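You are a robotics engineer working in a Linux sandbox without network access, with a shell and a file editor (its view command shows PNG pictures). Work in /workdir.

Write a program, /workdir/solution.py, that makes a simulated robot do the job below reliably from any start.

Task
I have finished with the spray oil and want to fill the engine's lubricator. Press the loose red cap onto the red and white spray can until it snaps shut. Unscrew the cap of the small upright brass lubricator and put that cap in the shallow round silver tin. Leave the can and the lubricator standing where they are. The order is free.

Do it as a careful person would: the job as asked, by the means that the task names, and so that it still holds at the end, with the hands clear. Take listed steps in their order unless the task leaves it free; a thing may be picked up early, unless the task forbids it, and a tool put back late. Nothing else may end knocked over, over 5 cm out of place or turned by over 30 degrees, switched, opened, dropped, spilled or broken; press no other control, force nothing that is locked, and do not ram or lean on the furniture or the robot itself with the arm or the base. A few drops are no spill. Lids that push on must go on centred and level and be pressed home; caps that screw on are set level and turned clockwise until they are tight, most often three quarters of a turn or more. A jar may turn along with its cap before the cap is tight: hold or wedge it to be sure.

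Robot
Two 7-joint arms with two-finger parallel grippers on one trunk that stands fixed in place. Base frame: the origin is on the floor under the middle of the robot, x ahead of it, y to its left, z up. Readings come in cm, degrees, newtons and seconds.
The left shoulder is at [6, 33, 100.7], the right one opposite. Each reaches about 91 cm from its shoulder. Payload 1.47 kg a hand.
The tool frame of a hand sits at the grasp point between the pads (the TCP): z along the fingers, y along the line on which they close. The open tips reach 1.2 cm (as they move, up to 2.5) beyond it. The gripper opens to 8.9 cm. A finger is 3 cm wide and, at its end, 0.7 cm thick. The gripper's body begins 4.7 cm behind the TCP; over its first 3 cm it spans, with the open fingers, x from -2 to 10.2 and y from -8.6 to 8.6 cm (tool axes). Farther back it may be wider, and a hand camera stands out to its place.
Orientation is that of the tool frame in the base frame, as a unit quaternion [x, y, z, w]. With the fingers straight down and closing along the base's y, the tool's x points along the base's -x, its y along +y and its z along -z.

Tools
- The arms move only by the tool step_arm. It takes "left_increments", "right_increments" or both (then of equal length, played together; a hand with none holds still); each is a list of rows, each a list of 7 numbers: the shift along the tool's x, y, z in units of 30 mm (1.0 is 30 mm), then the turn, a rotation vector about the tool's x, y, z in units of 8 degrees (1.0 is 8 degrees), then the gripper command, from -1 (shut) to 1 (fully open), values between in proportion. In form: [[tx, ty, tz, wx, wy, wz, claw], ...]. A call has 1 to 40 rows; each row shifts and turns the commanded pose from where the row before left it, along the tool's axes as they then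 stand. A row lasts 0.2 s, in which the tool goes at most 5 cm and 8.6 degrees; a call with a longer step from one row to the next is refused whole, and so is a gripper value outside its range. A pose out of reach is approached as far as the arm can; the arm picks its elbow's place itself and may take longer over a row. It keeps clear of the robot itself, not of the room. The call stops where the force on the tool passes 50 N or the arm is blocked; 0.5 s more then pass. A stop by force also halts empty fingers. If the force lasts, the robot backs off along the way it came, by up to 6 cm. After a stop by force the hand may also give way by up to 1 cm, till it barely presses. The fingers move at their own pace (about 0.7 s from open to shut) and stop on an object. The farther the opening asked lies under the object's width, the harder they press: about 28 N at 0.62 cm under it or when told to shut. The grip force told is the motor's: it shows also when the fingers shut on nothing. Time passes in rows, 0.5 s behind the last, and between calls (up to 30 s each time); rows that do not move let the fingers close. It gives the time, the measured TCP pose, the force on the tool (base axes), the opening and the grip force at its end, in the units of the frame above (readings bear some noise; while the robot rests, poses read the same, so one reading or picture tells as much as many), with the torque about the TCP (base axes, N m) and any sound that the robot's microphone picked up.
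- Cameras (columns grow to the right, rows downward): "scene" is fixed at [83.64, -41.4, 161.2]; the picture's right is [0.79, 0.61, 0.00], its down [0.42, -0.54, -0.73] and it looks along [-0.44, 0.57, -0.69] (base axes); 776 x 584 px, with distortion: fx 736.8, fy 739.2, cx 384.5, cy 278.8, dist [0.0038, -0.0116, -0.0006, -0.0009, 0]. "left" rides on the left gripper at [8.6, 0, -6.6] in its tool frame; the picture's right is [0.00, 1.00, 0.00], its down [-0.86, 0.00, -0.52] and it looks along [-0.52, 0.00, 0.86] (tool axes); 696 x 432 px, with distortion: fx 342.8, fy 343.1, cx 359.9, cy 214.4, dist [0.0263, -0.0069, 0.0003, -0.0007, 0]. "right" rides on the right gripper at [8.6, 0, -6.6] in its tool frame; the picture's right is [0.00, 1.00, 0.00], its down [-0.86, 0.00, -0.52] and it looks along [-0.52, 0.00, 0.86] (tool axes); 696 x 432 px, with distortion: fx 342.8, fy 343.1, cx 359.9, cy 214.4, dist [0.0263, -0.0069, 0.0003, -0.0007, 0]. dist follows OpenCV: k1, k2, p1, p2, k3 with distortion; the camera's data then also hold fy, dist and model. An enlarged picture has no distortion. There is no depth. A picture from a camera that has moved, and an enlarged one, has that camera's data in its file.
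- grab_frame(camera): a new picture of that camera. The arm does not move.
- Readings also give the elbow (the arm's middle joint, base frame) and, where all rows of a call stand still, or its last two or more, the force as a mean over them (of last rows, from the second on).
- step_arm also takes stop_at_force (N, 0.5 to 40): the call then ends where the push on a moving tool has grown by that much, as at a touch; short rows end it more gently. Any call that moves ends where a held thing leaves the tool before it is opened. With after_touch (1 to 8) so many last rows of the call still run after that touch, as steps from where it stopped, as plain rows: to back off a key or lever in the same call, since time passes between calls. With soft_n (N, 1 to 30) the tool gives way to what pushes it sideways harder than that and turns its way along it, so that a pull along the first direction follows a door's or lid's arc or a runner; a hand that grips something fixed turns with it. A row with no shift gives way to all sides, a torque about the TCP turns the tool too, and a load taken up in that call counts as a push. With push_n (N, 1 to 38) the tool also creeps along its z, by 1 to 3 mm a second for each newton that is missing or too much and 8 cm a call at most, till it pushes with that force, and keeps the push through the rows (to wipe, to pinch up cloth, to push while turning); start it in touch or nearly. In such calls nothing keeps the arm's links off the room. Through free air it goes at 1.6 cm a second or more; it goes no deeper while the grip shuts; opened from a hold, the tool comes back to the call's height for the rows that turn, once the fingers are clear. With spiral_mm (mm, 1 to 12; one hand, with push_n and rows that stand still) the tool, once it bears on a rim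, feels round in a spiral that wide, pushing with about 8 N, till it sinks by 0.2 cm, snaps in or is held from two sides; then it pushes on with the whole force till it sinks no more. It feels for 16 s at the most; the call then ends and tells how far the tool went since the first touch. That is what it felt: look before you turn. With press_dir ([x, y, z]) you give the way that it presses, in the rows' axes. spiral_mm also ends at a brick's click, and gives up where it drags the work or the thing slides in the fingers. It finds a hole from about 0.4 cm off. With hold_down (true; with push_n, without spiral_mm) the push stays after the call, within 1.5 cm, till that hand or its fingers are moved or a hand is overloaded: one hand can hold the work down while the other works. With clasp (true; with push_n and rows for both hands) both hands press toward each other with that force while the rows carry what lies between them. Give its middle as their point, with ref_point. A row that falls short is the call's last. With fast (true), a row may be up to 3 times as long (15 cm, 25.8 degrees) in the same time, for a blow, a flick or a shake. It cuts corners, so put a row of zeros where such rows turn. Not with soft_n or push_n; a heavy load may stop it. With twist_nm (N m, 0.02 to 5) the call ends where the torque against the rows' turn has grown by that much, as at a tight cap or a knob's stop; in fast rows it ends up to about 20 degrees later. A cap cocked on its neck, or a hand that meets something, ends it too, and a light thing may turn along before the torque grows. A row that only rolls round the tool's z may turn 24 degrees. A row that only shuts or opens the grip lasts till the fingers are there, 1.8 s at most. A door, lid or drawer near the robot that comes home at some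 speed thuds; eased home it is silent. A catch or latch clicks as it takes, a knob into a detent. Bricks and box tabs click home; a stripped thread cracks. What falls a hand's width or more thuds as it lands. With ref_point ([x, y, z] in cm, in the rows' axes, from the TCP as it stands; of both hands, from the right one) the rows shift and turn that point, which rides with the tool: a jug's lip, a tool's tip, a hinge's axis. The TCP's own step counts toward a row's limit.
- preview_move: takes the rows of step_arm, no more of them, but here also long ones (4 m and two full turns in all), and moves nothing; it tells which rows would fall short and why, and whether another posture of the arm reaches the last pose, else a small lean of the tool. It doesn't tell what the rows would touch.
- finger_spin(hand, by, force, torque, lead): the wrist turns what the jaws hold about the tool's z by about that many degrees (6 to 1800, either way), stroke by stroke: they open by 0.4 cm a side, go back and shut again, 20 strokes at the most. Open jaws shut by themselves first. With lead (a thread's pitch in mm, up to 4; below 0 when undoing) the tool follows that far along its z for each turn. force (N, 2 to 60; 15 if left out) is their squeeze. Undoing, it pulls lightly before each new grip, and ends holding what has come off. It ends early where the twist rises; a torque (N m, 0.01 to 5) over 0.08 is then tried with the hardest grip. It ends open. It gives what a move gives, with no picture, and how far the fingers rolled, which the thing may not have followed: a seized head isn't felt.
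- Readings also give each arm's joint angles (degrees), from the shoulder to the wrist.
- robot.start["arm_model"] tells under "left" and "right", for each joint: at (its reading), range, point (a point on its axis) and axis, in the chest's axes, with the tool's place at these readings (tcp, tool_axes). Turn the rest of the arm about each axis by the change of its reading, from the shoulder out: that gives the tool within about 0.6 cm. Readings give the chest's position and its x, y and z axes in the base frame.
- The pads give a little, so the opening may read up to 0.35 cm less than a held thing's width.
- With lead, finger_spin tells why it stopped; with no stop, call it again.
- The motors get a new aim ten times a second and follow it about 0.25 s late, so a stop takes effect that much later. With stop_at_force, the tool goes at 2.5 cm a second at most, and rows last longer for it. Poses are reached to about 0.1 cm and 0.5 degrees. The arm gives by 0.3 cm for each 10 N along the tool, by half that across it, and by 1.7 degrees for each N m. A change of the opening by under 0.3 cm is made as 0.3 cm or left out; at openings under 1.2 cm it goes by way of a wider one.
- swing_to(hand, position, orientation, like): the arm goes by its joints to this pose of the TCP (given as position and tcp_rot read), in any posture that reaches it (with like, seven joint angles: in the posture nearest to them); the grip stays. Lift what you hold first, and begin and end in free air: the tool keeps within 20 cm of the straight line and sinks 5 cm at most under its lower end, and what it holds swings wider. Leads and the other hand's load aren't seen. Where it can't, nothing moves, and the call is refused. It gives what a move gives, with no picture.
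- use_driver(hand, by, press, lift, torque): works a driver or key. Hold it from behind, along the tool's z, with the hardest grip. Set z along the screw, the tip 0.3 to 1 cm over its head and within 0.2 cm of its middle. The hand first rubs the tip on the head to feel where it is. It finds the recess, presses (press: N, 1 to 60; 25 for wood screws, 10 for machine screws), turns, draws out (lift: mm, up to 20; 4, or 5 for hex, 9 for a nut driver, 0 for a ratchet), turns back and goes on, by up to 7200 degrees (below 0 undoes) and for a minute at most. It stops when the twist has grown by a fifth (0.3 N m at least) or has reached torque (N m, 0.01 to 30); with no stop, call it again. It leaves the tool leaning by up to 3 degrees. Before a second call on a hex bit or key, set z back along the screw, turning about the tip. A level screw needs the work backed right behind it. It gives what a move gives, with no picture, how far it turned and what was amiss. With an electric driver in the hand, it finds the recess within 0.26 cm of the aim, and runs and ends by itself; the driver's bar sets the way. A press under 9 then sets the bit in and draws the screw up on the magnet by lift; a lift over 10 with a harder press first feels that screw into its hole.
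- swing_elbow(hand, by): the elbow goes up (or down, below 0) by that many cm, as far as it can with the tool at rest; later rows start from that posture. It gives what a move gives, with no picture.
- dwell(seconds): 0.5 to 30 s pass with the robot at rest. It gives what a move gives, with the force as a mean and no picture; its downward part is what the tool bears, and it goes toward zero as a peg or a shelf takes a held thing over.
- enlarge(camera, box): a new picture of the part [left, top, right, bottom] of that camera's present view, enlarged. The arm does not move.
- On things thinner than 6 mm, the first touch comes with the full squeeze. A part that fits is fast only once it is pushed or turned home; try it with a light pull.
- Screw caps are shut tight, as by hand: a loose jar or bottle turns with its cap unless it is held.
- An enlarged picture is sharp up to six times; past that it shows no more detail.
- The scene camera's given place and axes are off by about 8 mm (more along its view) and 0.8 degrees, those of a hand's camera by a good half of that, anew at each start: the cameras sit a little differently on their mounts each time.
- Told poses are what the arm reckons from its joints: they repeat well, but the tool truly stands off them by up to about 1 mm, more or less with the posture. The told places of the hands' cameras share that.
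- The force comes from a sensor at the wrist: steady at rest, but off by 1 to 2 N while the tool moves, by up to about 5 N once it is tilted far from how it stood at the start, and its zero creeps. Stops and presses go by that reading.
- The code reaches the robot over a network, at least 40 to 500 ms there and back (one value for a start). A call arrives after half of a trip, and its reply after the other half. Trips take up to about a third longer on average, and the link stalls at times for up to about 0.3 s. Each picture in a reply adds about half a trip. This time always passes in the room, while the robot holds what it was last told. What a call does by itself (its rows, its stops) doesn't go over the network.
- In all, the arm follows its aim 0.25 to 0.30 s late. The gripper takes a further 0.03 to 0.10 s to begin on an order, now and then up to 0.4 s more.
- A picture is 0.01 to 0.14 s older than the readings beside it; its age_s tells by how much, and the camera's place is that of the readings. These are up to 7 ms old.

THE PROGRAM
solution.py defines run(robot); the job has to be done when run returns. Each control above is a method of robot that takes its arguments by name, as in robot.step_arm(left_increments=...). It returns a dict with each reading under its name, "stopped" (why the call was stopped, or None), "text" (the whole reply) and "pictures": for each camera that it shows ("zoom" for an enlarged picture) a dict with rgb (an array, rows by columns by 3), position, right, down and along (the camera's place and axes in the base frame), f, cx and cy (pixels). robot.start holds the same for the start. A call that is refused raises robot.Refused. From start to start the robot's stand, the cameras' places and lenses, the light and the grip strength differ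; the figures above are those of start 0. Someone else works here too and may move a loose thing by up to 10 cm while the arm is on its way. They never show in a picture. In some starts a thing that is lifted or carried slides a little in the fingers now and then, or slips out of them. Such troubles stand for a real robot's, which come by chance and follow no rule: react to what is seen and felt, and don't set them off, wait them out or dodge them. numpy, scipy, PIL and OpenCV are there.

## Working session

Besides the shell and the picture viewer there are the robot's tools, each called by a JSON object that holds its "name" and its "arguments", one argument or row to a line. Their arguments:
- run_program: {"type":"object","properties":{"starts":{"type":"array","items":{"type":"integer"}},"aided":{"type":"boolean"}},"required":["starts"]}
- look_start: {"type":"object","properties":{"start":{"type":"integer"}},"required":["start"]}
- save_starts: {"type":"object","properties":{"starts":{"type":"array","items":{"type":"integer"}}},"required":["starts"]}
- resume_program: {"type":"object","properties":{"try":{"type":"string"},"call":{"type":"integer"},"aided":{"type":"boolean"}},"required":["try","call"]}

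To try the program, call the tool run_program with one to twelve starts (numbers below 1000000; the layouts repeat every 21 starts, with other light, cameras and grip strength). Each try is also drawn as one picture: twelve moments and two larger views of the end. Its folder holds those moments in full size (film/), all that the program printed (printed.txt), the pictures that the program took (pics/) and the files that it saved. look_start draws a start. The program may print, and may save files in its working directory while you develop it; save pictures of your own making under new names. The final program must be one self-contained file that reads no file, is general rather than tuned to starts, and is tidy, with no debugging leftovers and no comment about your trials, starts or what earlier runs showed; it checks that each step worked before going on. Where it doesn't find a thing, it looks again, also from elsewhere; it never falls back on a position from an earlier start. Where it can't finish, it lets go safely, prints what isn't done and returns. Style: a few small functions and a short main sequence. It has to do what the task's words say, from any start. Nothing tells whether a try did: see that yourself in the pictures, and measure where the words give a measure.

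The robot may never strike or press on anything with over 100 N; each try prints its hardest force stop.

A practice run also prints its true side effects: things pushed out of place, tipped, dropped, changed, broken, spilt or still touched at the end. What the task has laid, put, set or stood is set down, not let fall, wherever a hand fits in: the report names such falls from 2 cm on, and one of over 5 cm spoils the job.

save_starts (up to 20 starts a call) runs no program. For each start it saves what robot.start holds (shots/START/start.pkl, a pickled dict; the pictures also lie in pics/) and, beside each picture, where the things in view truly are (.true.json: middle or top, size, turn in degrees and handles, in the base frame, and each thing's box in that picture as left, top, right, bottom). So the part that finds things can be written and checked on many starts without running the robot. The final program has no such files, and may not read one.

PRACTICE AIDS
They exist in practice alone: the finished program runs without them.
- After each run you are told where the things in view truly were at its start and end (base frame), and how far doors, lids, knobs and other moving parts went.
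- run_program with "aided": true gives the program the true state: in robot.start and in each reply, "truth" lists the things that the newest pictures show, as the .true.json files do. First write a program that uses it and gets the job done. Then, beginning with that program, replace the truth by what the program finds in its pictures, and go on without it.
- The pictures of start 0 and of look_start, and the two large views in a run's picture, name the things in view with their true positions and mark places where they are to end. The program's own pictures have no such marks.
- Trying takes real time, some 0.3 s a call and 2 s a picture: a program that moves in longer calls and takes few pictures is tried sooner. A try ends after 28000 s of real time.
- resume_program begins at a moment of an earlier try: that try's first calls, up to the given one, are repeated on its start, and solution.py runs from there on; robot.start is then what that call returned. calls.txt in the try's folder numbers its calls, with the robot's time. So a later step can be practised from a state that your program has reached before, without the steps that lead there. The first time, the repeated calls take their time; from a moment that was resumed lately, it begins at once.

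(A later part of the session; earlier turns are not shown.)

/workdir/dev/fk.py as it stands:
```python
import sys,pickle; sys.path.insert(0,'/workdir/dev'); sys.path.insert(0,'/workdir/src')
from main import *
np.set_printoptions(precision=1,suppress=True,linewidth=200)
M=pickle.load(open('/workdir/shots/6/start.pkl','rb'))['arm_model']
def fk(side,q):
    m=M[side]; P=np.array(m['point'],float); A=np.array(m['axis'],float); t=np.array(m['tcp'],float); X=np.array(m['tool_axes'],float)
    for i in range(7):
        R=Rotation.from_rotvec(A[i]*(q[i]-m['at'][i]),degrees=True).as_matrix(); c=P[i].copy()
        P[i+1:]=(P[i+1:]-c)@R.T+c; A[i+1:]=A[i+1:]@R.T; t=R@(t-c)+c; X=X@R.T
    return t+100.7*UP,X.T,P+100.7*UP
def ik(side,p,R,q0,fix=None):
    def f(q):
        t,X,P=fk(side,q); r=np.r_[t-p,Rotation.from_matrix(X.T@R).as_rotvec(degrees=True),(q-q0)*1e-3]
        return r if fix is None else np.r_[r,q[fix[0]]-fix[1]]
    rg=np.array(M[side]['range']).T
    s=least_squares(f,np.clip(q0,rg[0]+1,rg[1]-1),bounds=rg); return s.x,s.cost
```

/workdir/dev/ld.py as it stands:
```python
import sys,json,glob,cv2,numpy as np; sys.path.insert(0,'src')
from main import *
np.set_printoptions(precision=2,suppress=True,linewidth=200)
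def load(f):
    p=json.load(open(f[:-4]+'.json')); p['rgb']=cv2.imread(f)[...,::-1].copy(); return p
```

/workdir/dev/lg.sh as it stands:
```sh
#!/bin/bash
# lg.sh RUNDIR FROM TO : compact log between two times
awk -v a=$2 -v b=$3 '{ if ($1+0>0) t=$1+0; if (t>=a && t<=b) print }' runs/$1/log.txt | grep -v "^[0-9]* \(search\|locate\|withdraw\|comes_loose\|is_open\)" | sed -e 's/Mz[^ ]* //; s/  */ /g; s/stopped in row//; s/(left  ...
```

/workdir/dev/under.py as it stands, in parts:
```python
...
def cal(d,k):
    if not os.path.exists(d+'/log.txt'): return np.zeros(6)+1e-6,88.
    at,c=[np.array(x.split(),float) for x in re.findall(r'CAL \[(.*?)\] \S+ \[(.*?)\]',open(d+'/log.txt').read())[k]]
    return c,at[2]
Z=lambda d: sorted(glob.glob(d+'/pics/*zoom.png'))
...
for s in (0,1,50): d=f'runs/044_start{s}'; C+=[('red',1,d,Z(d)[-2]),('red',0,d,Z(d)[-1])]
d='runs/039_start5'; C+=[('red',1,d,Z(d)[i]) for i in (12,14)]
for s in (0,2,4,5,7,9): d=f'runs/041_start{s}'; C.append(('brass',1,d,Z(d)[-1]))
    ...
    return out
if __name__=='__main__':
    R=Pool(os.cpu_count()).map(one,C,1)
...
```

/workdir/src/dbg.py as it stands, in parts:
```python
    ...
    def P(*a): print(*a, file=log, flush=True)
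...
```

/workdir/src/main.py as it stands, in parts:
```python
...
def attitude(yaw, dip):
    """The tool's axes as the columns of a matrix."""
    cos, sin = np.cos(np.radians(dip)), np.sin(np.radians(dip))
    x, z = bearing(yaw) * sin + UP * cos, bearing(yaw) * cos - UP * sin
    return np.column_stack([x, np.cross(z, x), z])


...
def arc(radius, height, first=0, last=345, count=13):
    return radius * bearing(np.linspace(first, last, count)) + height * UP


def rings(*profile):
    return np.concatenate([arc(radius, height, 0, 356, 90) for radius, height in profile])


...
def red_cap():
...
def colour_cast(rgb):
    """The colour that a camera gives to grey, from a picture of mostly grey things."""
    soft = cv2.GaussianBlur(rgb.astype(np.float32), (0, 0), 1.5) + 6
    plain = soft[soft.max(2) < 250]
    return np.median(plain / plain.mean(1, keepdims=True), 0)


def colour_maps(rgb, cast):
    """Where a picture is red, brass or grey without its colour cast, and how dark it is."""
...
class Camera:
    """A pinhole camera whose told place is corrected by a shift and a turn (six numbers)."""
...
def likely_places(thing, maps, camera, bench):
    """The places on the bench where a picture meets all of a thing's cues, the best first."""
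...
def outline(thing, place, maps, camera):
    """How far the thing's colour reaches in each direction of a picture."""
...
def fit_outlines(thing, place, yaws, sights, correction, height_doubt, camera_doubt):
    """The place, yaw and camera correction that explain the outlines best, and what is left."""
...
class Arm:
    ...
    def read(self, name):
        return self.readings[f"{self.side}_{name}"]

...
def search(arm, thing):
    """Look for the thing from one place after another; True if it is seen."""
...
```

View /workdir/m.png

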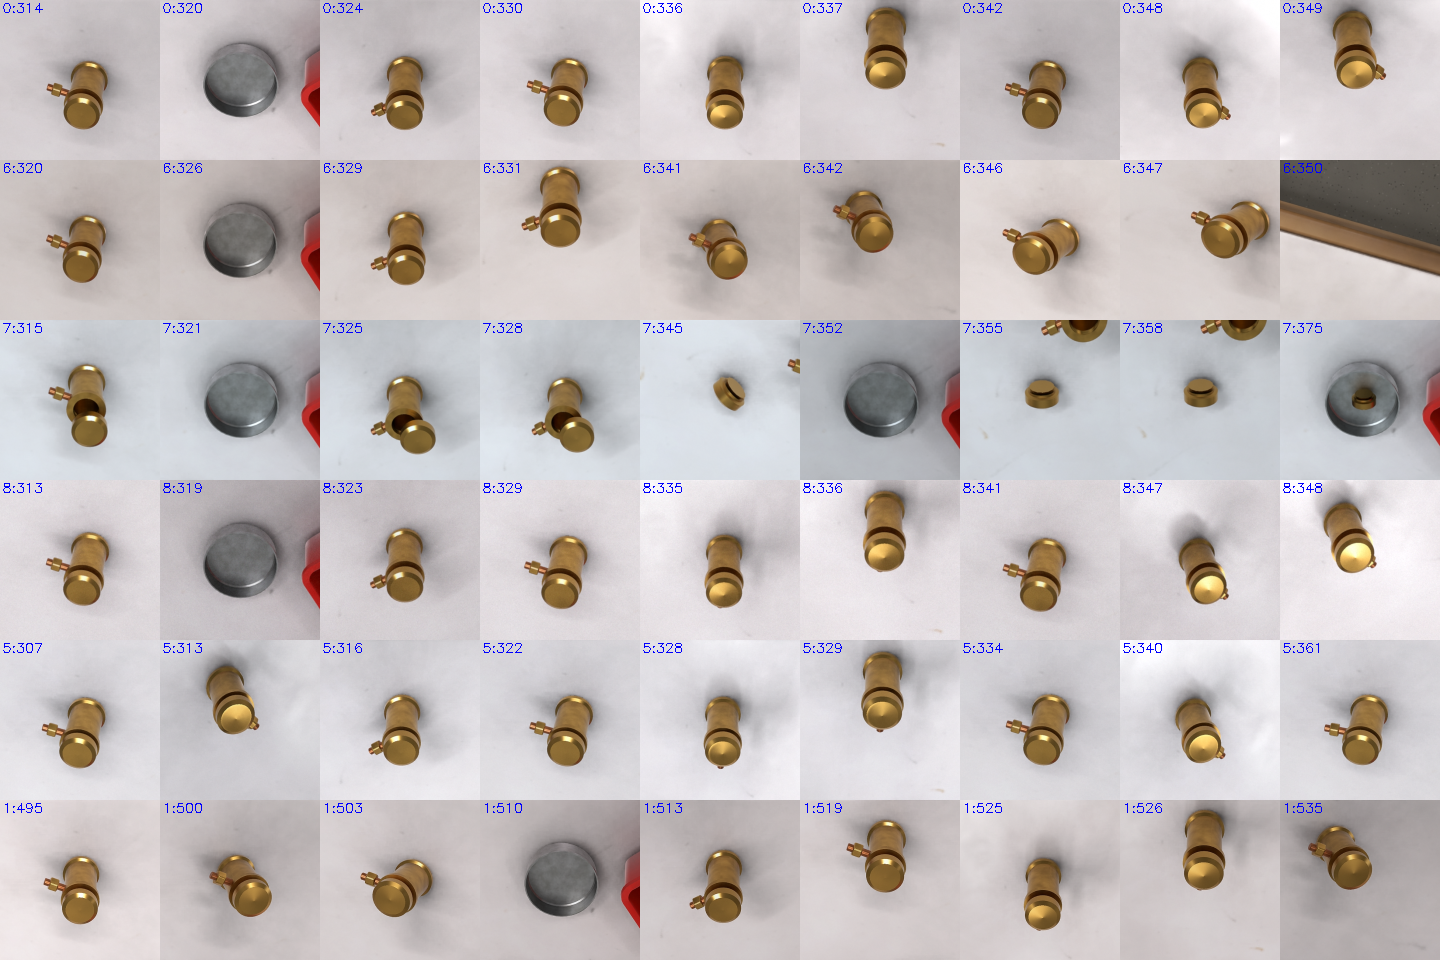

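```bash
cd /workdir && grep -n dwell runs/052_start5/calls.txt; W=150 dev/lg.sh 052_start5 60 1500 | grep -v "measure lubricator's" | head -150
```

```text
43:43 60.0 s dwell
306:306 574.4 s dwell
 measure spray can [0.69, 0.42] False [62.52 -5.02 87.97] 1 misfit 0.154
 measure spray can [1.0] True [62.64 -5.01 87.97] 139 misfit 0.007
 measure red cap [0.9] False [ 63.97 -17.04 87.97] 289 misfit 0.285
 measure red cap [1.0] True [ 56.61 -11.05 87.97] 73 misfit 0.011
 measure spray can [0.77, 0.33] True [62.51 -4.98 87.97] -7 misfit 0.011
 measure red cap [0.85] True [ 57.24 -10.39 87.97] 294 misfit 0.154
 measure red cap [] False [ 56.61 -11.05 87.97] 73 misfit 0.154
115 pick_up_red_cap r n1 [ 53.28 -15.75 110.95] [-125. 110.] F[-0.2, -0.3, -0.2] g8.89 J140 
116 pick_up_red_cap r n2 [ 57.23 -10.49 111.04] [-125. 110.] F[0.1, -0.5, -0.2] g8.89 J140 
118 pick_up_red_cap r n5 [ 57.21 -10.33 96.44] [-125. 110.] F[-0.2, -0.1, -0.2] g8.89 J132 
123 pick_up_red_cap r n20 [ 57.14 -10.42 91.51] [-125. 110.] F[-0.1, 0.0, 0.1] g8.89 J125 
124 pick_up_red_cap r n1 [ 57.17 -10.42 91.59] [-125. 110.] F[-0.8, -0.2, 2.1] g5.95 J125 lidlid [56.7, -11.0, 90.3] y-101.0 t0 pencan [62.5, -5.0, 96
127 pick_up_red_cap r n6 [ 57.21 -10.36 110.87] [-125. 110.] F[-0.3, -0.1, -0.2] g5.95 J140 lidlid [56.8, -11.0, 109.5] y-101.0 t0 pencan [62.5, -5.0,
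129 put_red_cap_on r n3 [ 62.49 -5.05 110.96] [-125. 110.] F[-0.5, -0.3, 0.1] g5.95 J139 lidlid [62.1, -5.6, 109.6] y-101.0 t0 pencan [62.5, -5.0, 96.
130 put_red_cap_on r n1 [ 62.51 -4.92 108.39] [-125. 110.] F[-0.4, 0.2, -1.1] g6.37 J137 lidlid [62.1, -5.5, 107.2] y-101.0 t0 pencan [62.5, -5.0, 96.
134 put_red_cap_on r n22 [ 62.49 -4.9 105.21] [-125. 110.] F[0.6, 0.4, -0.3] g6.61 J136 STOP  16 : the force on the tool change lidlid [62.1, -5.5, 10
137 put_red_cap_on r n19 [ 62.52 -4.96 104.52] [-125. 111.] F[0.3, 0.7, -0.2] g6.61 J135 STOP  12 : the force on the tool change lidlid [62.1, -5.6, 1
138 put_red_cap_on r n1 [ 62.47 -5.01 104.51] [-125. 110.] F[-0.2, -0.1, -0.1] g8.89 J136 
 measure spray can [1.0] True [62.44 -5.07 87.97] 145 misfit 0.007
144 press_red_cap_home r n3 [ 62.19 -5.5 110.9 ] [-125. 92.] F[0.0, -0.3, -0.5] g8.89 J144 
145 press_red_cap_home r n1 [ 62.17 -5.52 111. ] [-125. 92.] F[-0.3, -0.3, -0.5] g8.89 J144 
151 press_red_cap_home r n27 [ 62.4 -5.11 104.52] [-125. 90.] F[-0.5, -0.4, -0.4] g8.89 J143 
153 press_red_cap_home r n1 [ 62.4 -5.08 104.51] [-125. 90.] F[0.1, 0.6, 0.7] g6.61 J143 
154 press_red_cap_home r n1 [ 62.4 -5.08 104.5 ] [-125. 90.] F[-0.2, -0.1, -0.4] g8.89 J143 
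157 press_red_cap_home r n13 [ 62.44 -5.05 104.48] [-35. 90.] F[-0.6, 0.1, -0.3] g8.89 J57 
159 press_red_cap_home r n1 [ 62.41 -5.11 104.58] [-35. 90.] F[0.5, -0.7, 1.9] g6.61 J57 
160 press_red_cap_home r n1 [ 62.43 -5.11 104.45] [-35. 90.] F[-0.4, -0.3, -0.3] g8.89 J57 
162 press_red_cap_home r n2 [ 62.44 -5.11 110.12] [-35. 90.] F[-0.6, -0.2, -0.5] g8.89 J59 
163 press_red_cap_home r n1 [ 62.42 -5.13 110.08] [-35. 90.] F[-0.5, 0.0, -0.5] g2.97 J59 
166 press_red_cap_home r n12 [ 62.41 -5.07 108.16] [-35. 90.] F[-0.5, -0.3, 0.3] g2.97 J58 STOP  10 : the force on the tool change  
169 press_red_cap_home r n21 [ 62.37 -5.1 108.17] [-35. 90.] F[0.3, -0.1, 2.8] g2.97 J58 STOP  13 : the force on the tool change  
171 press_red_cap_home r n1 [ 62.31 -5.2 109.91] [-35. 90.] F[-0.4, -0.5, -0.3] g2.97 J57  
 measure tin [1.0] True [74.13 20.77 88. ] 0 misfit 0.007
 measure lubricator [1.0] True [61.64 14.72 88.58] 270 misfit 0.011
 measure lubricator [1.0] True [61.64 14.65 88.29] 269 misfit 0.010
 measure lubricator [0.79] True [62.26 14.41 88.73] 270 misfit 0.013
 measure lubricator [1.0] True [63.04 15.17 88.82] 270 misfit 0.013
 measure lubricator [0.89] True [62.97 15.71 88.71] 270 misfit 0.012
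 measure lubricator [1.0] True [61.83 15.67 88.41] 270 misfit 0.011
 CAL [62.56 15.1 88.01] 269.5796881803655 [ 0.29 0.15 0.9 -0.22 -0.17 -0.04] 0.015383530532323829
 measure tin [0.96] True [74.57 21.07 88.01] 0 misfit 0.015
 measure lubricator [1.0] True [62.57 15.1 88.01] 270 misfit 0.011
214 take_cap_off l n7 [ 40.07 33.89 118.18] [485. 90.] F[-0.4, 0.2, 0.4] g8.89 J143  
215 hold_lubricator r n1 [ 61.22 -9.27 109.38] [-35. 90.] F[-0.4, -0.2, -0.4] g4.48 J[22, 59, -34, -4, 35, 125, 59]  | o F[-0.6, 0.2, 0.4] g8.89 z118.
 measure tin [0.97] True [74.53 21.06 88.01] 0 misfit 0.299
390 pick_up_brass_cap l n1 [ 61.89 22.68 109.75] [395. 104.] F[-0.8, 0.5, 0.7] g3.36 J62  | o F[-0.4, -0.4, -0.5] g6.47 z117.46
392 pick_up_brass_cap l n8 [ 41.25 34.84 115.47] [395. 90.] F[-1.2, 0.5, 0.7] g3.36 J83  | o F[-0.6, -0.2, -0.3] g6.47 z117.45
398 pick_up_brass_cap l n28 [ 38.65 33.34 115.44] [205. 90.] F[-0.8, 0.2, 0.7] g3.36 J-79  | o F[-0.3, -0.1, -0.3] g6.47 z117.46
401 pick_up_brass_cap l n9 [ 61.16 14.54 108.45] [205. 108.] F[-1.1, 0.4, 1.3] g3.36 J-103  | o F[-0.4, -0.1, -0.3] g6.47 z117.47
403 pick_up_brass_cap l n5 [61.92 14.72 93.34] [205. 108.] F[-1.0, 0.4, 1.1] g3.36 J-97  | o F[-0.5, -0.3, -0.5] g6.47 z117.46
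406 pick_up_brass_cap l n24 [61.87 14.67 90.57] [205. 108.] F[-0.8, 0.2, 0.7] g3.36 J-96 STOP  13 : the force on the tool changed  | o F[-0.3, -0.4, -
 measure tin [0.96] True [74.57 21.07 88.01] 0 misfit 0.296
558 pick_up_brass_cap l n1 [ 61.91 22.69 109.72] [395. 104.] F[-0.7, 0.4, 0.5] g3.36 J61  | o F[-0.3, -0.1, -0.8] g8.47 z117.56
561 pick_up_brass_cap l n13 [ 61.89 16.64 108.39] [475. 108.] F[-0.5, 0.5, 0.8] g3.36 J157  | o F[-0.1, -0.1, -0.6] g8.47 z117.56
563 pick_up_brass_cap l n5 [62.12 15.9 93.31] [475. 108.] F[-0.6, 0.1, 0.4] g3.36 J161  | o F[-0.4, -0.3, -0.5] g8.47 z117.56
568 pick_up_brass_cap l n24 [62.18 16.03 87.94] [475. 108.] F[-0.5, 0.5, 1.0] g3.36 J162 STOP  24 : the force on the tool changed  | o F[-0.1, -0.1, -
569 pick_up_brass_cap l n1 [62.17 16.02 88.03] [475. 108.] F[-0.5, 0.4, 0.4] g3.36 J162  | o F[-0.4, 0.2, -0.7] g8.47 z117.56
571 pick_up_brass_cap l n1 [62.18 16.03 88.05] [475. 108.] F[-0.5, 0.2, 0.8] g2.13 J162  | o F[-0.4, -0.1, -0.7] g8.47 z117.56
572 pick_up_brass_cap l n2 [62.08 16.01 94.07] [475. 108.] F[-0.3, 0.2, 0.6] g2.76 J160  | o F[-0.4, 0.2, -0.5] g8.47 z117.56
 measure tin [0.96] True [74.6 21.04 88.01] 0 misfit 0.293
732 pick_up_brass_cap l n1 [ 61.99 22.7 109.81] [395. 104.] F[-0.4, 0.1, 0.5] g3.43 J60  | o F[-0.4, -0.1, -1.0] g8.89 z117.66
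735 pick_up_brass_cap l n8 [ 41.38 34.95 115.43] [395. 90.] F[-0.5, 0.1, 0.3] g3.43 J75  | o F[0.0, -0.1, -1.1] g8.89 z117.66
740 pick_up_brass_cap l n23 [ 39.13 32.73 115.47] [235. 90.] F[0.0, 0.4, 0.5] g3.43 J-59  | o F[-0.1, -0.1, -1.0] g8.89 z117.66
743 pick_up_brass_cap l n9 [ 61.71 14.24 108.36] [235. 108.] F[-0.3, 0.2, 0.8] g3.43 J-78  | o F[-0.2, 0.4, -0.7] g8.89 z117.68
744 pick_up_brass_cap l n5 [62.24 14.6 93.26] [235. 108.] F[-0.5, 0.3, 0.6] g3.43 J-67  | o F[-0.2, -0.2, -1.1] g8.89 z117.67
750 pick_up_brass_cap l n24 [62.33 14.65 87.95] [235. 108.] F[-0.3, 0.2, 0.8] g3.43 J-65 STOP  24 : the force on the tool changed  | o F[-0.1, -0.5, -
751 pick_up_brass_cap l n1 [62.35 14.65 88.02] [235. 108.] F[-0.3, 0.3, 0.4] g3.43 J-65  | o F[-0.1, -0.2, -0.6] g8.89 z117.66
752 pick_up_brass_cap l n1 [62.35 14.64 88.05] [235. 108.] F[-0.1, 0.1, 0.9] g2.17 J-65  | o F[-0.2, -0.1, -0.5] g8.89 z117.66
753 pick_up_brass_cap l n2 [62.31 14.67 94.01] [235. 108.] F[-0.1, 0.2, -0.3] g2.17 J-67  | o F[-0.4, -0.4, -0.6] g8.89 z117.66
756 lay_in_tin l n39 [65.62 16.76 93.01] [311. 108.] F[0.0, 0.3, -0.3] g2.17 J-12  | o F[-0.3, -0.1, -1.0] g8.89 z117.66
757 lay_in_tin l n28 [65.55 16.84 92.96] [314. 108.] F[-0.3, 0.4, -0.4] g2.17 J-10  | o F[-0.2, -0.1, -0.8] g8.89 z117.66
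758 lay_in_tin l n28 [65.7 17.01 92.84] [318. 107.] F[-0.3, 0.3, -0.5] g2.17 J-6  | o F[-0.2, -0.2, -0.9] g8.89 z117.66
759 lay_in_tin l n27 [65.65 17.15 92.78] [321. 107.] F[-0.4, 0.4, -0.7] g2.17 J-4  | o F[-0.2, -0.4, -1.1] g8.89 z117.66
764 set_down l n13 [62.63 15.35 97.03] [235. 108.] F[-0.1, 0.4, -0.3] g2.17 J-67  
765 set_down l n1 [62.64 15.36 93.98] [235. 108.] F[-0.2, 0.4, -0.3] g2.17 J-66  
769 set_down l n24 [62.66 15.3 90.91] [235. 108.] F[0.0, 0.3, 1.2] g2.17 J-64 STOP  15 : the force on the tool changed  
770 set_down l n1 [62.65 15.3 90.9 ] [235. 108.] F[-0.1, 0.2, 0.5] g4.2 J-64  
 measure tin [0.96] True [74.55 21.09 88.01] 0 misfit 0.287
934 pick_up_brass_cap l n1 [ 61.98 22.39 109.8 ] [395. 104.] F[-0.4, 0.3, 0.4] g3.39 J60  | o F[0.4, 0.0, -0.8] g8.89 z117.75
937 pick_up_brass_cap l n8 [ 41.34 34.72 115.57] [395. 90.] F[-0.5, 0.3, 0.5] g3.39 J76  | o F[0.4, 0.1, -0.6] g8.89 z117.75
942 pick_up_brass_cap l n23 [ 39.09 32.83 115.57] [235. 90.] F[-0.2, 0.3, 0.5] g3.39 J-57  | o F[0.5, 0.2, -0.5] g8.89 z117.75
945 pick_up_brass_cap l n9 [ 61.76 14.04 108.42] [235. 108.] F[-0.6, 0.5, 0.8] g3.39 J-78  | o F[0.3, 0.2, -0.5] g8.89 z117.77
946 pick_up_brass_cap l n5 [62.23 14.41 93.3 ] [235. 108.] F[-0.6, 0.3, 0.7] g3.39 J-67  | o F[0.2, -0.1, -0.4] g8.89 z117.76
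952 pick_up_brass_cap l n24 [62.14 14.34 87.94] [235. 108.] F[-0.4, 0.7, 1.0] g3.39 J-65 STOP  24 : the force on the tool changed  | o F[0.3, 0.1, -0.
952 pick_up_brass_cap l n1 [62.15 14.31 88.05] [235. 108.] F[-0.5, 0.4, 0.8] g3.39 J-65  | o F[0.7, 0.1, -1.0] g8.89 z117.76
954 pick_up_brass_cap l n1 [62.15 14.3 88.08] [235. 108.] F[-0.4, 0.5, 0.9] g2.13 J-65  | o F[0.7, 0.4, -1.0] g8.89 z117.76
955 pick_up_brass_cap l n2 [62.06 14.27 94.06] [235. 108.] F[-0.3, 0.2, -0.5] g2.13 J-67  | o F[0.5, 0.4, -0.8] g8.89 z117.76
958 lay_in_tin l n39 [65.42 16.38 92.98] [312. 108.] F[-0.6, 0.3, -0.3] g2.13 J-11  | o F[0.6, -0.3, -0.6] g8.89 z117.76
959 lay_in_tin l n28 [65.45 16.55 92.95] [315. 107.] F[-0.5, 0.3, -0.3] g2.13 J-9  | o F[0.1, 0.1, -0.8] g8.89 z117.76
960 lay_in_tin l n28 [65.5 16.75 92.84] [319. 107.] F[-0.6, 0.3, -0.3] g2.13 J-5  | o F[0.4, 0.0, -0.7] g8.89 z117.76
961 lay_in_tin l n27 [65.62 16.88 92.71] [323. 107.] F[-0.7, 0.3, -0.6] g2.13 J-2  | o F[0.2, -0.1, -0.6] g8.89 z117.76
966 set_down l n13 [62.52 15. 96.95] [235. 108.] F[-0.6, -0.1, -0.6] g2.13 J-67  
967 set_down l n1 [62.63 15.18 94.02] [235. 108.] F[-0.3, 0.3, -0.2] g2.13 J-66  
970 set_down l n25 [62.56 15.16 90.94] [235. 108.] F[-0.3, 0.5, 0.9] g2.13 J-64 STOP  15 : the force on the tool changed  
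971 set_down l n1 [62.56 15.16 90.93] [235. 108.] F[-0.6, 0.4, 0.5] g4.13 J-64  
 measure tin [0.96] True [74.59 21.02 88.01] 0 misfit 0.281
 measure tin [0.97] True [74.61 21.02 88.01] 0 misfit 0.280
 measure tin [0.96] True [74.58 21.02 88.01] 0 misfit 0.292
1378 pick_up_brass_cap l n1 [ 62.14 22.76 109.76] [395. 104.] F[-0.3, -0.2, 0.2] g3.43 J46  | o F[0.8, 0.5, -0.6] g8.89 z117.26
1380 pick_up_brass_cap l n8 [ 41.28 34.87 115.52] [395. 90.] F[-0.3, -0.2, 0.5] g3.43 J35  | o F[0.7, 0.1, -0.9] g8.89 z117.26
1386 pick_up_brass_cap l n23 [ 39.09 32.7 115.42] [235. 90.] F[0.0, -0.4, 0.1] g3.43 J-116  | o F[1.0, 0.3, -0.6] g8.89 z117.26
1389 pick_up_brass_cap l n9 [ 61.95 14.2 108.64] [235. 108.] F[-0.3, -0.3, 0.1] g3.43 J-103  | o F[1.0, 0.4, -0.6] g8.89 z117.26
1391 pick_up_brass_cap l n5 [62.21 14.69 93.26] [235. 108.] F[-0.1, -0.3, 0.1] g3.43 J-97  | o F[0.9, 0.3, -0.8] g8.89 z117.25
1396 pick_up_brass_cap l n24 [62.28 14.7 87.96] [235. 108.] F[-0.6, 0.1, 0.9] g3.43 J-96 STOP  24 : the force on the tool changed  | o F[0.4, 0.1, -0.
1398 pick_up_brass_cap l n1 [62.29 14.7 87.96] [235. 108.] F[-0.2, -0.1, 0.3] g3.43 J-96  | o F[0.6, 0.3, -0.8] g8.89 z117.26
1399 pick_up_brass_cap l n1 [62.3 14.7 88.01] [235. 108.] F[-0.5, -0.1, 1.4] g2.17 J-96  | o F[0.8, 0.4, -0.9] g8.89 z117.26
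1400 pick_up_brass_cap l n2 [62.26 14.77 93.93] [235. 108.] F[-0.1, -0.2, -1.0] g2.17 J-98  | o F[0.9, 0.4, -1.0] g8.89 z117.25
1404 lay_in_tin l n39 [66.09 16.93 92.74] [325. 108.] F[-0.1, -0.1, -0.4] g2.17 J-24  | o F[0.8, 0.4, -0.8] g8.89 z117.25
1405 lay_in_tin l n26 [66.04 17.13 92.66] [328. 108.] F[-0.2, -0.1, -0.6] g2.17 J-20  | o F[0.4, 0.6, -0.9] g8.89 z117.26
1406 lay_in_tin l n26 [66.12 17.24 92.61] [332. 108.] F[-0.2, 0.1, -0.7] g2.17 J-16  | o F[0.6, 0.5, -0.7] g8.89 z117.26
1407 lay_in_tin l n25 [66.07 17.45 92.5 ] [335. 108.] F[-0.1, 0.0, -0.3] g2.17 J-12  | o F[1.0, 0.3, -1.0] g8.89 z117.26
1412 set_down l n15 [62.74 15.4 96.77] [235. 108.] F[-0.3, -0.2, -0.3] g2.17 J-92  
1413 set_down l n1 [62.68 15.35 93.95] [235. 108.] F[-0.4, -0.2, -0.7] g2.17 J-91  
1417 set_down l n24 [62.77 15.33 90.88] [235. 108.] F[0.0, -0.2, 0.6] g2.17 J-89 STOP  15 : the force on the tool changed  
1418 set_down l n1 [62.77 15.33 90.88] [235. 108.] F[-0.2, -0.3, 0.3] g4.17 J-89  
```

```bash
cd /workdir && awk '{ if ($1+0>0) t=$1+0; if (t>=169 && t<=262) print }' runs/052_start5/log.txt | grep " r n" | cut -c1-140 | head -24; for s in 3 10; do echo == $s; grep -n dwell runs/052_start$s/calls.txt; done; W=130 dev/lg.sh 052_start10 370 700 | head -70
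```

```text
169 press_red_cap_home r n21 [ 62.37  -5.1  108.17] [-35.  90.] F[0.3, -0.1, 2.8] Mz-0.02 g2.97 J58 STOP stopped in row 13 (right hand): the
171 press_red_cap_home r n1 [ 62.31  -5.2  109.91] [-35.  90.] F[-0.4, -0.5, -0.3] Mz-0.01 g2.97 J57  snap 
174 withdraw r n1 [ 62.28  -5.22 109.95] [-35.  90.] F[-0.3, -0.5, -0.5] Mz-0.01 g4.97 J56  snap 
174 withdraw r n1 [ 62.28  -5.22 109.95] [-35.  90.] F[-0.5, -0.2, -0.5] Mz-0.01 g4.97 J56  snap 
176 withdraw r n1 [ 62.16  -5.41 110.95] [-36.  90.] F[-0.3, -0.4, -0.4] Mz0.0 g4.97 J57  snap 
177 withdraw r n11 [ 60.    -8.44 111.89] [-35.  90.] F[-0.4, -0.2, -0.3] Mz-0.01 g4.97 J59  snap 
215 hold_lubricator r n1 [ 61.22  -9.27 109.38] [-35.  90.] F[-0.4, -0.2, -0.4] Mz-0.01 g4.48 J[22, 59, -34, -4, 35, 125, 59]  snap | o F[-0
216 search r n10 [ 59.84  -8.5  111.98] [-35.  90.] F[-0.2, -0.3, -0.2] Mz-0.01 g4.48 J59  snap 
217 search r n28 [ 59.8   -8.7  112.07] [-34.  90.] F[-0.4, -0.2, -0.2] Mz0.0 g4.48 J57  snap 
218 search r n30 [ 59.73  -8.8  112.27] [-30.  90.] F[-0.2, 0.0, -0.4] Mz-0.01 g4.48 J54  snap 
219 search r n10 [ 59.6   -9.01 112.42] [-30.  90.] F[-0.2, -0.5, -0.2] Mz0.0 g4.48 J54  snap 
220 search r n27 [ 59.51  -9.15 112.55] [-29.  91.] F[-0.4, 0.0, -0.1] Mz0.0 g4.48 J52  snap 
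224 search r n31 [ 50.02  -5.78 116.74] [ 78. 101.] F[-0.5, -0.3, -0.3] Mz0.0 g4.48 J-50  snap 
226 search r n15 [ 50.52  -5.84 117.11] [ 84. 101.] F[-0.5, -0.4, -0.2] Mz0.0 g4.48 J-56  snap 
228 search r n14 [ 50.67  -6.09 117.25] [ 84. 101.] F[-0.2, 0.0, -0.3] Mz-0.02 g4.48 J-57  snap 
229 search r n15 [ 50.57  -6.16 117.34] [ 85. 101.] F[-0.3, -0.1, -0.6] Mz0.0 g4.48 J-58  snap 
232 withdraw r n1 [ 50.58  -6.16 117.34] [ 85. 101.] F[-0.3, -0.1, -0.2] Mz0.01 g6.47 J-58  snap 
233 withdraw r n9 [ 50.6   -6.35 117.45] [ 85. 101.] F[-0.2, -0.1, -0.2] Mz0.0 g6.47 J-58  snap 
== 3
40:40 61.3 s dwell
265:265 412.6 s dwell
== 10
40:40 56.5 s dwell
264:264 369.0 s dwell
 measure lubricator's cap [1.0] True [64.9 23.93 88.05] 213 misfit 0.029
 measure tin [0.94] True [69.88 25.76 88.05] 0 misfit 0.029
 measure lubricator's cap [1.0] True [65.04 24.04 88.05] 286 misfit 0.031
 measure lubricator's cap [1.0] True [65.02 24. 88.05] 7 misfit 0.031
 measure lubricator's cap [0.88] True [65.02 24. 88.05] 71 misfit 0.031
418 pick_up_brass_cap l n1 [ 59.63 27.96 108.25] [505. 108.] F[0.1, 0.2, -0.3] g3.4 J144 | o F[-0.5, -0.2, -0.2] g4.12 z117.75
420 pick_up_brass_cap l n7 [ 39.08 35.13 115.5 ] [485. 90.] F[0.6, 0.1, -0.6] g3.4 J132 | o F[-0.6, -0.3, -0.2] g4.12 z117.75
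429 pick_up_brass_cap l n40 [ 38.66 33.14 115.55] [212. 90.] F[0.2, 0.0, -0.3] g3.4 J-106 | o F[-0.4, -0.1, -0.2] g4.12 z117.75
430 pick_up_brass_cap l n1 [ 38.58 33.29 115.56] [205. 90.] F[0.1, -0.1, -0.4] g3.4 J-112 | o F[-0.3, -0.2, 0.0] g4.12 z117.75
432 pick_up_brass_cap l n8 [ 63.55 23.29 108.41] [205. 108.] F[0.2, -0.3, -0.3] g3.4 J-115 | o F[-0.4, -0.4, -0.2] g4.12 z117.75
434 pick_up_brass_cap l n5 [64.39 23.73 93.32] [205. 108.] F[-0.4, -0.1, -0.7] g3.4 J-105 | o F[-0.3, -0.3, -0.2] g4.12 z117.75
439 pick_up_brass_cap l n24 [64.35 23.64 87.94] [205. 108.] F[0.2, -0.1, 0.1] g3.4 J-102 STOP  24 : the force on the tool changed 
440 pick_up_brass_cap l n1 [64.35 23.63 88.07] [205. 108.] F[0.3, 0.1, -0.4] g3.4 J-102 | o F[-0.2, -0.1, -0.3] g4.12 z117.75
441 pick_up_brass_cap l n1 [64.34 23.64 88.07] [205. 108.] F[0.1, 0.1, -0.2] g2.0 J-102 | o F[-0.1, -0.3, -0.2] g4.12 z117.75
442 pick_up_brass_cap l n2 [64.27 23.66 94.08] [205. 108.] F[0.3, 0.0, -0.5] g2.0 J-106 | o F[-0.2, -0.4, -0.4] g4.12 z117.75
451 set_down l n40 [61.55 27.14 96.89] [484. 108.] F[-0.1, -0.1, -0.3] g1.96 J129 
452 set_down l n3 [61.28 27.43 96.87] [505. 108.] F[-0.3, -0.1, -0.4] g1.96 J150 
453 set_down l n1 [61.3 27.1 94.17] [505. 108.] F[0.2, -0.1, 0.2] g1.96 J151 
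456 set_down l n25 [61.35 27.4 91.22] [505. 108.] F[0.1, 0.1, 0.3] g1.96 J153 STOP  14 : the force on the tool changed 
457 set_down l n1 [61.35 27.4 91.22] [505. 108.] F[0.1, 0.1, -0.2] g3.96 J153 
 measure lubricator's cap [1.0, 0.38] True [61.29 27.44 88.05] 209 misfit 0.030
463 turn_over l n1 [ 56.38 30.88 111. ] [505. 108.] F[0.1, -0.1, -0.2] g3.44 J131 
465 turn_over l n6 [ 40.04 34.07 118.15] [485. 90.] F[0.0, 0.0, -0.1] g3.44 J105 
472 turn_over l n8 [60.5 28.75 96.57] [300. 23.] F[0.2, 0.4, -0.1] g3.44 J47 
477 turn_over l n25 [60.5 28.86 90.6 ] [300. 23.] F[0.3, 0.5, -0.2] g3.44 J38 
479 turn_over l n1 [60.49 28.86 90.6 ] [300. 23.] F[0.2, 0.5, -0.1] g2.0 J38 
480 turn_over l n1 [60.43 28.84 93.05] [300. 23.] F[0.2, 0.4, -0.4] g2.0 J41 
482 turn_over l n13 [61.68 26.55 92.94] [300. 86.] F[0.3, -0.2, -0.3] g2.0 J117 
483 turn_over l n11 [61.6 26.55 92.88] [300. 87.] F[0.2, 0.1, -0.3] g2.0 J116 
484 turn_over l n1 [61.61 26.6 92.93] [300. 87.] F[0.1, 0.0, -0.2] g3.4 J117 
485 turn_over l n6 [61.45 26.65 93.84] [300. 87.] F[-0.2, 0.2, -0.2] g3.4 J116 
486 turn_over l n5 [61.23 26.74 94.93] [300. 87.] F[0.4, 0.2, -0.1] g3.4 J115 
489 turn_over l n10 [ 43.96 32.57 113.85] [300. 89.] F[0.1, 0.0, -0.3] g3.4 J115 
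493 turn_over l n8 [60.66 28.8 96.97] [300. 23.] F[0.3, 0.5, -0.1] g3.4 J47 
498 turn_over l n24 [60.51 28.65 90.9 ] [300. 23.] F[0.1, 0.5, -0.3] g3.4 J38 
500 turn_over l n1 [60.5 28.65 90.89] [300. 23.] F[0.2, 0.5, -0.3] g0.0 J38 
 measure lubricator's cap [1.0] True [60.12 29.05 88.05] 61 misfit 0.043
 measure lubricator's cap [1.0] True [60.09 29.04 88.05] 54 misfit 0.043
 measure lubricator's cap [1.0] True [60.1 29.03 88.05] 13 misfit 0.047
 measure lubricator's cap [1.0] True [60.1 29.02 88.05] 136 misfit 0.046
 measure lubricator's cap [1.0] True [60.12 29.03 88.05] 6 misfit 0.042
 measure lubricator's cap [1.0] True [60.12 29.05 88.05] 245 misfit 0.047
```

```bash
cd /workdir && cat > dev/k2.py <<'EOF'
from fk import *
for side,s,places,part in (("right",-1,[(57.5,-24),(62.5,-24),(57.5,-19)],(0,0,.4)),("left",1,[(57.5,32),(62.5,32),(57.5,37)],(-1.2,0,2.15))):
  for yaw in (180+90*s,180+105*s):
    for pl in places[:2]:
        q=np.array([0,20,0,90,0,90,0.])
        out=[]
        for dip,z in ((90,99),(110,92),(95,92),(60,92),(23,90.3 if s<0 else 88.5),(23,118)):
            R=attitude(yaw,dip); p=np.array([*pl,z])-R@part
            q,c=ik(side,p,R,q); t,X,P=fk(side,q)
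            if dip in(110,23): out.append(f"d{dip} {q.round().astype(int).tolist()} w{P[5][2]:.0f} e{P[3][2]:.0f}"+(' BAD' if c>.05 else ''))
        print(side,yaw,pl,*out,sep=' | ')
for side,s in (("right",-1),("left",1)):
    for yaw in (-140,0,140):
        q,c=ik(side,np.array([40,34*s,118]),attitude(180+165*s+yaw,90),np.array([0,-20,0,100,0,100,yaw*s*0.+(-yaw if s<0 else yaw)*0.5])); print(side,yaw,q,round(c,3))
EOF
python3 dev/k2.py
```

```text
right | 90 | (57.5, -24) | d110 [10, 17, 9, 103, -23, 68, -61] w117 e127 | d23 [-28, 28, 16, 108, 59, 78, -135] w105 e124 | d23 [-30, 12, 16, 89, 61, 99, -105] w130 e128
right | 90 | (62.5, -24) | d110 [8, 26, 10, 90, -25, 72, -63] w117 e125 | d23 [-36, 39, 29, 97, 50, 73, -126] w104 e121 | d23 [-39, 25, 33, 76, 53, 93, -99] w129 e125
right | 75 | (57.5, -24) | d110 [11, 21, 7, 97, -20, 75, -50] w117 e126 | d23 [-21, 19, 8, 121, 74, 69, -137] w105 e127 | d23 [-23, -1, 7, 105, 68, 85, -103] w129 e130
right | 75 | (62.5, -24) | d110 [10, 30, 8, 83, -21, 79, -51] w117 e123 | d23 [-31, 28, 22, 111, 68, 64, -132] w105 e124 | d23 [-33, 9, 22, 94, 65, 82, -100] w129 e129
left | 270 | (57.5, 32) | d110 [6, 13, 6, 107, -23, 66, -68] w118 e128 | d23 [-33, 33, 11, 100, 53, 88, -135] w105 e122 | d23 [-36, 20, 13, 75, 59, 110, -104] w131 e127
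left | 270 | (62.5, 32) | d110 [3, 23, 8, 94, -24, 70, -69] w118 e126 | d23 [-40, 43, 24, 87, 46, 84, -127] w104 e119 | d23 [-41, 34, 29, 59, 51, 105, -96] w130 e123
left | 285 | (57.5, 32) | d110 [7, 18, 4, 100, -20, 73, -56] w118 e127 | d23 [-28, 23, 4, 115, 66, 78, -137] w105 e126 | d23 [-30, 6, 3, 94, 65, 97, -104] w131 e129
left | 285 | (62.5, 32) | d110 [5, 28, 6, 85, -21, 77, -58] w118 e124 | d23 [-37, 31, 17, 105, 62, 73, -131] w105 e123 | d23 [-39, 15, 18, 83, 62, 93, -99] w131 e128
right -140 [-10.3 -22.5   6.1 103.5   2.4  98.8 120.7] 0.001
right 0 [  2.3 -22.3  -2.8 103.5  -1.1  98.8 -15.5] 0.0
right 140 [  15.6  -23.   -12.2  103.5   -4.8   99.  -151.4] 0.004
left -140 [  15.6  -23.   -12.2  103.5   -4.8   99.  -151.4] 0.004
left 0 [  2.3 -22.3  -2.9 103.5  -1.1  98.8 -15.5] 0.0
left 140 [-10.4 -22.5   6.1 103.5   2.4  98.8 120.7] 0.001
```

```bash
cd /workdir && cat > dev/under4.py <<'EOF'
from under import *
cases=[]
for d,src in (('047_start5','039_start5'),('048_start6','039_start6'),('052_start2','052_start2'),('052_start5','052_start5')):
    for z in Z('runs/'+d)[:45]: cases.append((d,src,z))
R0=red_cap(); cue=("dark",arc(2.0,4.6,140,220),arc(2.6,4.6,-40,40))
V=[replace(R0,cues=[*R0.cues,cue],sharp=rings((r,h))) for r,h in((3.25,4.6),(3.3,4.6),(3.25,4.5))]
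def one(c):
    d,src,z=c; p=load(z)
    cast=colour_cast(load(f'runs/{src}/pics/000_right.png')['rgb']); corr,bench=cal('runs/'+src,0)
    m=colour_maps(p['rgb'],cast); cam=Camera(p,corr); out=[]
    for t in [R0]+V:
        L=likely_places(t,m,cam,bench)
        if not L: out.append('-'); continue
        pl,s=L[0]; pl,_,_,mf=fit_outlines(t,pl,[0],[(p,outline(t,pl,m,cam))],corr,0.01,0.001)
        out.append(f'{s:.2f}/{mf:.3f}'+(f'@{pl[0]:.1f},{pl[1]:.1f}' if len(out)<2 else ''))
    return out
if __name__=='__main__':
    for c,r in zip(cases,Pool(os.cpu_count()).map(one,cases,1)):
        if r[0]!='-' and (r[1]!='-' or float(r[0].split('/')[1][:5])>0.04): print(c[0][:3],os.path.basename(c[2])[:3],*r)
EOF
python3 dev/under4.py
```

```text
047 073 0.71/0.296@96.2,-58.6 0.42/0.259@95.7,-58.1 0.42/0.238 0.42/0.265
047 074 0.46/0.155@80.0,-71.8 - - -
047 078 0.69/0.086@46.6,-10.7 - - -
047 089 1.00/0.103@46.6,-10.2 0.74/0.045@46.4,-10.4 0.74/0.016 0.74/0.055
047 099 0.69/0.086@46.6,-10.7 - - -
047 106 1.00/0.094@46.3,-10.0 0.89/0.038@46.4,-10.3 0.89/0.012 0.89/0.048
047 129 0.69/0.108@62.0,-19.6 0.69/0.053@62.1,-19.5 0.69/0.013 0.69/0.064
047 132 1.00/0.071@62.6,-19.5 0.61/0.026@62.3,-19.4 0.61/0.008 0.61/0.033
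047 138 0.57/0.102@61.9,-19.4 0.57/0.046@62.1,-19.4 0.57/0.007 0.57/0.058
047 144 1.00/0.066@62.6,-19.5 0.61/0.027@62.3,-19.4 0.61/0.008 0.61/0.033
047 150 0.39/0.091@62.0,-19.2 0.39/0.036@62.1,-19.4 0.39/0.009 0.39/0.042
047 156 1.00/0.072@62.6,-19.5 0.59/0.027@62.3,-19.4 0.59/0.006 0.59/0.034
047 162 0.60/0.103@62.2,-19.2 0.60/0.040@62.2,-19.4 0.60/0.005 0.60/0.051
047 168 1.00/0.072@62.6,-19.5 0.59/0.028@62.3,-19.4 0.59/0.008 0.59/0.035
047 175 1.00/0.106@62.4,-19.4 0.57/0.058@62.2,-19.4 0.57/0.021 0.57/0.069
047 182 1.00/0.071@62.6,-19.5 0.60/0.026@62.3,-19.4 0.60/0.008 0.60/0.033
047 185 1.00/0.117@62.3,-19.6 0.53/0.065@62.1,-19.5 0.53/0.037 0.53/0.075
047 188 1.00/0.071@62.6,-19.5 0.61/0.026@62.3,-19.4 0.61/0.009 0.61/0.033
047 199 1.00/0.073@62.6,-19.5 0.60/0.029@62.3,-19.4 0.60/0.006 0.60/0.035
047 209 1.00/0.090@62.4,-19.1 0.67/0.033@62.2,-19.4 0.67/0.006 0.67/0.043
047 230 0.69/0.106@62.4,-19.2 0.69/0.050@62.5,-19.0 0.69/0.011 0.69/0.061
047 234 1.00/0.074@63.0,-19.0 0.61/0.029@62.7,-19.0 0.61/0.004 0.61/0.036
047 239 0.82/0.095@62.3,-19.0 0.82/0.036@62.5,-18.9 0.82/0.005 0.82/0.047
048 075 1.00/0.072@59.1,-13.5 0.55/0.032@58.8,-13.5 0.55/0.010 0.55/0.038
048 086 1.00/0.364@58.7,-12.7 0.51/0.257@58.5,-13.2 0.51/0.226 0.51/0.267
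048 093 1.00/0.072@59.0,-13.4 0.59/0.029@58.8,-13.5 0.59/0.009 0.59/0.036
048 100 0.92/0.184@58.4,-12.4 0.80/0.129@58.6,-13.1 0.80/0.121 0.80/0.133
048 106 1.00/0.074@59.1,-13.5 0.54/0.033@58.8,-13.5 0.54/0.008 0.54/0.040
048 112 1.00/0.099@58.5,-13.3 1.00/0.040@58.7,-13.5 1.00/0.005 1.00/0.051
048 134 1.00/0.066@63.0,-22.2 0.57/0.024@62.7,-22.1 0.57/0.008 0.57/0.030
048 144 1.00/0.089@62.7,-21.7 0.64/0.033@62.5,-22.0 0.64/0.009 0.64/0.042
048 171 1.00/0.065@61.7,-15.9 0.57/0.024@61.4,-15.9 0.57/0.010 0.57/0.029
048 181 1.00/0.091@61.4,-15.6 0.63/0.035@61.2,-15.9 0.63/0.008 0.63/0.045
048 208 1.00/0.064@60.0,-19.9 0.59/0.023@59.8,-19.9 0.59/0.007 0.59/0.028
048 218 1.00/0.089@59.8,-19.6 0.62/0.033@59.7,-19.8 0.62/0.007 0.62/0.042
048 236 1.00/0.089@57.3,-19.3 0.64/0.034@57.2,-19.5 0.64/0.005 0.64/0.043
052 012 1.00/0.014@64.0,-17.0 0.32/0.057@63.7,-17.0 0.32/0.086 0.32/0.051
052 019 1.00/0.008@64.0,-17.0 0.58/0.063@63.9,-16.9 0.58/0.113 0.58/0.051
052 023 1.00/0.009@64.0,-17.0 0.33/0.078@63.9,-17.0 0.33/0.138 0.33/0.063
052 072 0.46/0.087@47.9,-14.9 0.36/0.035@47.7,-14.9 0.36/0.008 0.36/0.044
052 075 1.00/0.077@47.9,-15.3 0.63/0.029@47.7,-15.1 0.63/0.008 0.63/0.036
052 087 1.00/0.095@48.0,-14.6 0.86/0.037@47.8,-14.9 0.86/0.009 0.86/0.047
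052 107 1.00/0.090@62.4,-19.0 0.73/0.034@62.2,-19.3 0.73/0.007 0.73/0.043
052 011 1.00/0.010@64.0,-16.9 0.31/0.053@63.7,-16.9 0.31/0.083 0.31/0.048
052 019 1.00/0.010@64.0,-17.0 0.49/0.066@63.9,-16.9 0.49/0.113 0.49/0.053
052 023 1.00/0.008@64.0,-17.0 0.36/0.076@63.9,-17.0 0.36/0.136 0.36/0.062
052 074 0.90/0.285@57.3,-10.1 - - -
052 078 1.00/0.011@56.6,-11.0 0.34/0.052@56.3,-10.9 0.34/0.083 0.34/0.046
052 089 0.85/0.154@57.2,-10.4 - - -
```

```bash
cd /workdir && python3 - <<'EOF'
import glob,re,numpy as np
X=[]
for f in glob.glob('runs/0[2-5]*/log.txt'):
    L=open(f).read().split('\n')
    for i,l in enumerate(L):
        if "measure lubricator [" in l and 'unscrew' in L[i-1]:
            m=re.search(r"\[([\d., ]*)\] (\w+) .*misfit ([\d.]+|inf|nan)",l); X.append((float(m[3]),m[1],m[2],f.split('/')[1]))
X.sort(); print(len(X)); print(X[:2]); print(*X[-8:],sep='\n'); print(np.median([x[0] for x in X]))
EOF
for s in 0 6 8 1; do echo == $s; grep "measure lubricator \[" runs/052_start$s/log.txt | sed -n 9,12p; done; grep "measure lubricator \[" runs/041_start1/log.txt | sed -n 9,14p
```

```text
94
[(0.022, '1.0', 'True', '029_start60'), (0.022, '1.0', 'True', '029_start61')]
(0.048, '1.0', 'True', '052_start8')
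(0.051, '1.0', 'True', '039_start2')
(0.053, '1.0', 'True', '029_start56')
(0.054, '1.0', 'True', '041_start6')
(0.055, '1.0', 'True', '052_start1')
(0.055, '1.0', 'True', '052_start8')
(0.058, '1.0', 'True', '039_start6')
(1.238, '1.0', 'False', '027_start50')
0.036
== 0
   measure lubricator [1.0] True [69.5  20.99 88.02] 9 misfit 0.090
   measure lubricator [1.0] False [69.5  20.99 88.02] 9 misfit 0.190
   measure lubricator [1.0] False [69.5  20.99 88.02] 9 misfit 0.139
   measure lubricator [1.0] True [69.39 21.02 88.02] 174 misfit 0.061
== 6
   measure lubricator [1.0] False [57.6  15.37 88.02] 260 misfit 0.187
   measure lubricator [0.96] False [57.6  15.37 88.02] 260 misfit 0.251
   measure lubricator [1.0, 0.31] False [57.6  15.37 88.02] 260 misfit 0.137
   measure lubricator [0.85] False [57.6  15.37 88.02] 260 misfit 0.341
== 8
   measure lubricator [1.0] True [62.76 14.9  87.9 ] 264 misfit 0.042
   measure lubricator [1.0] True [62.74 15.12 87.9 ] 258 misfit 0.055
== 1
   measure lubricator [1.0] False [57.63 20.23 88.04] 263 misfit 0.733
   measure lubricator [0.69, 0.41] False [57.63 20.23 88.04] 263 misfit 1.177
   measure lubricator [1.0] True [57.58 20.27 88.04] 262 misfit 0.040
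   measure lubricator [1.0] True [57.64 20.23 88.04] 240 misfit 0.038
   measure lubricator [0.92] False [57.71 20.22 88.  ] 262 misfit 0.145
   measure lubricator [1.0] False [57.71 20.22 88.  ] 262 misfit 0.243
   measure lubricator [1.0] False [57.71 20.22 88.  ] 262 misfit 0.204
   measure lubricator [1.0] False [57.71 20.22 88.  ] 262 misfit 0.206
   measure lubricator [1.0] False [57.71 20.22 88.  ] 262 misfit 0.193
   measure lubricator [1.0] False [57.71 20.22 88.  ] 262 misfit 0.234
```

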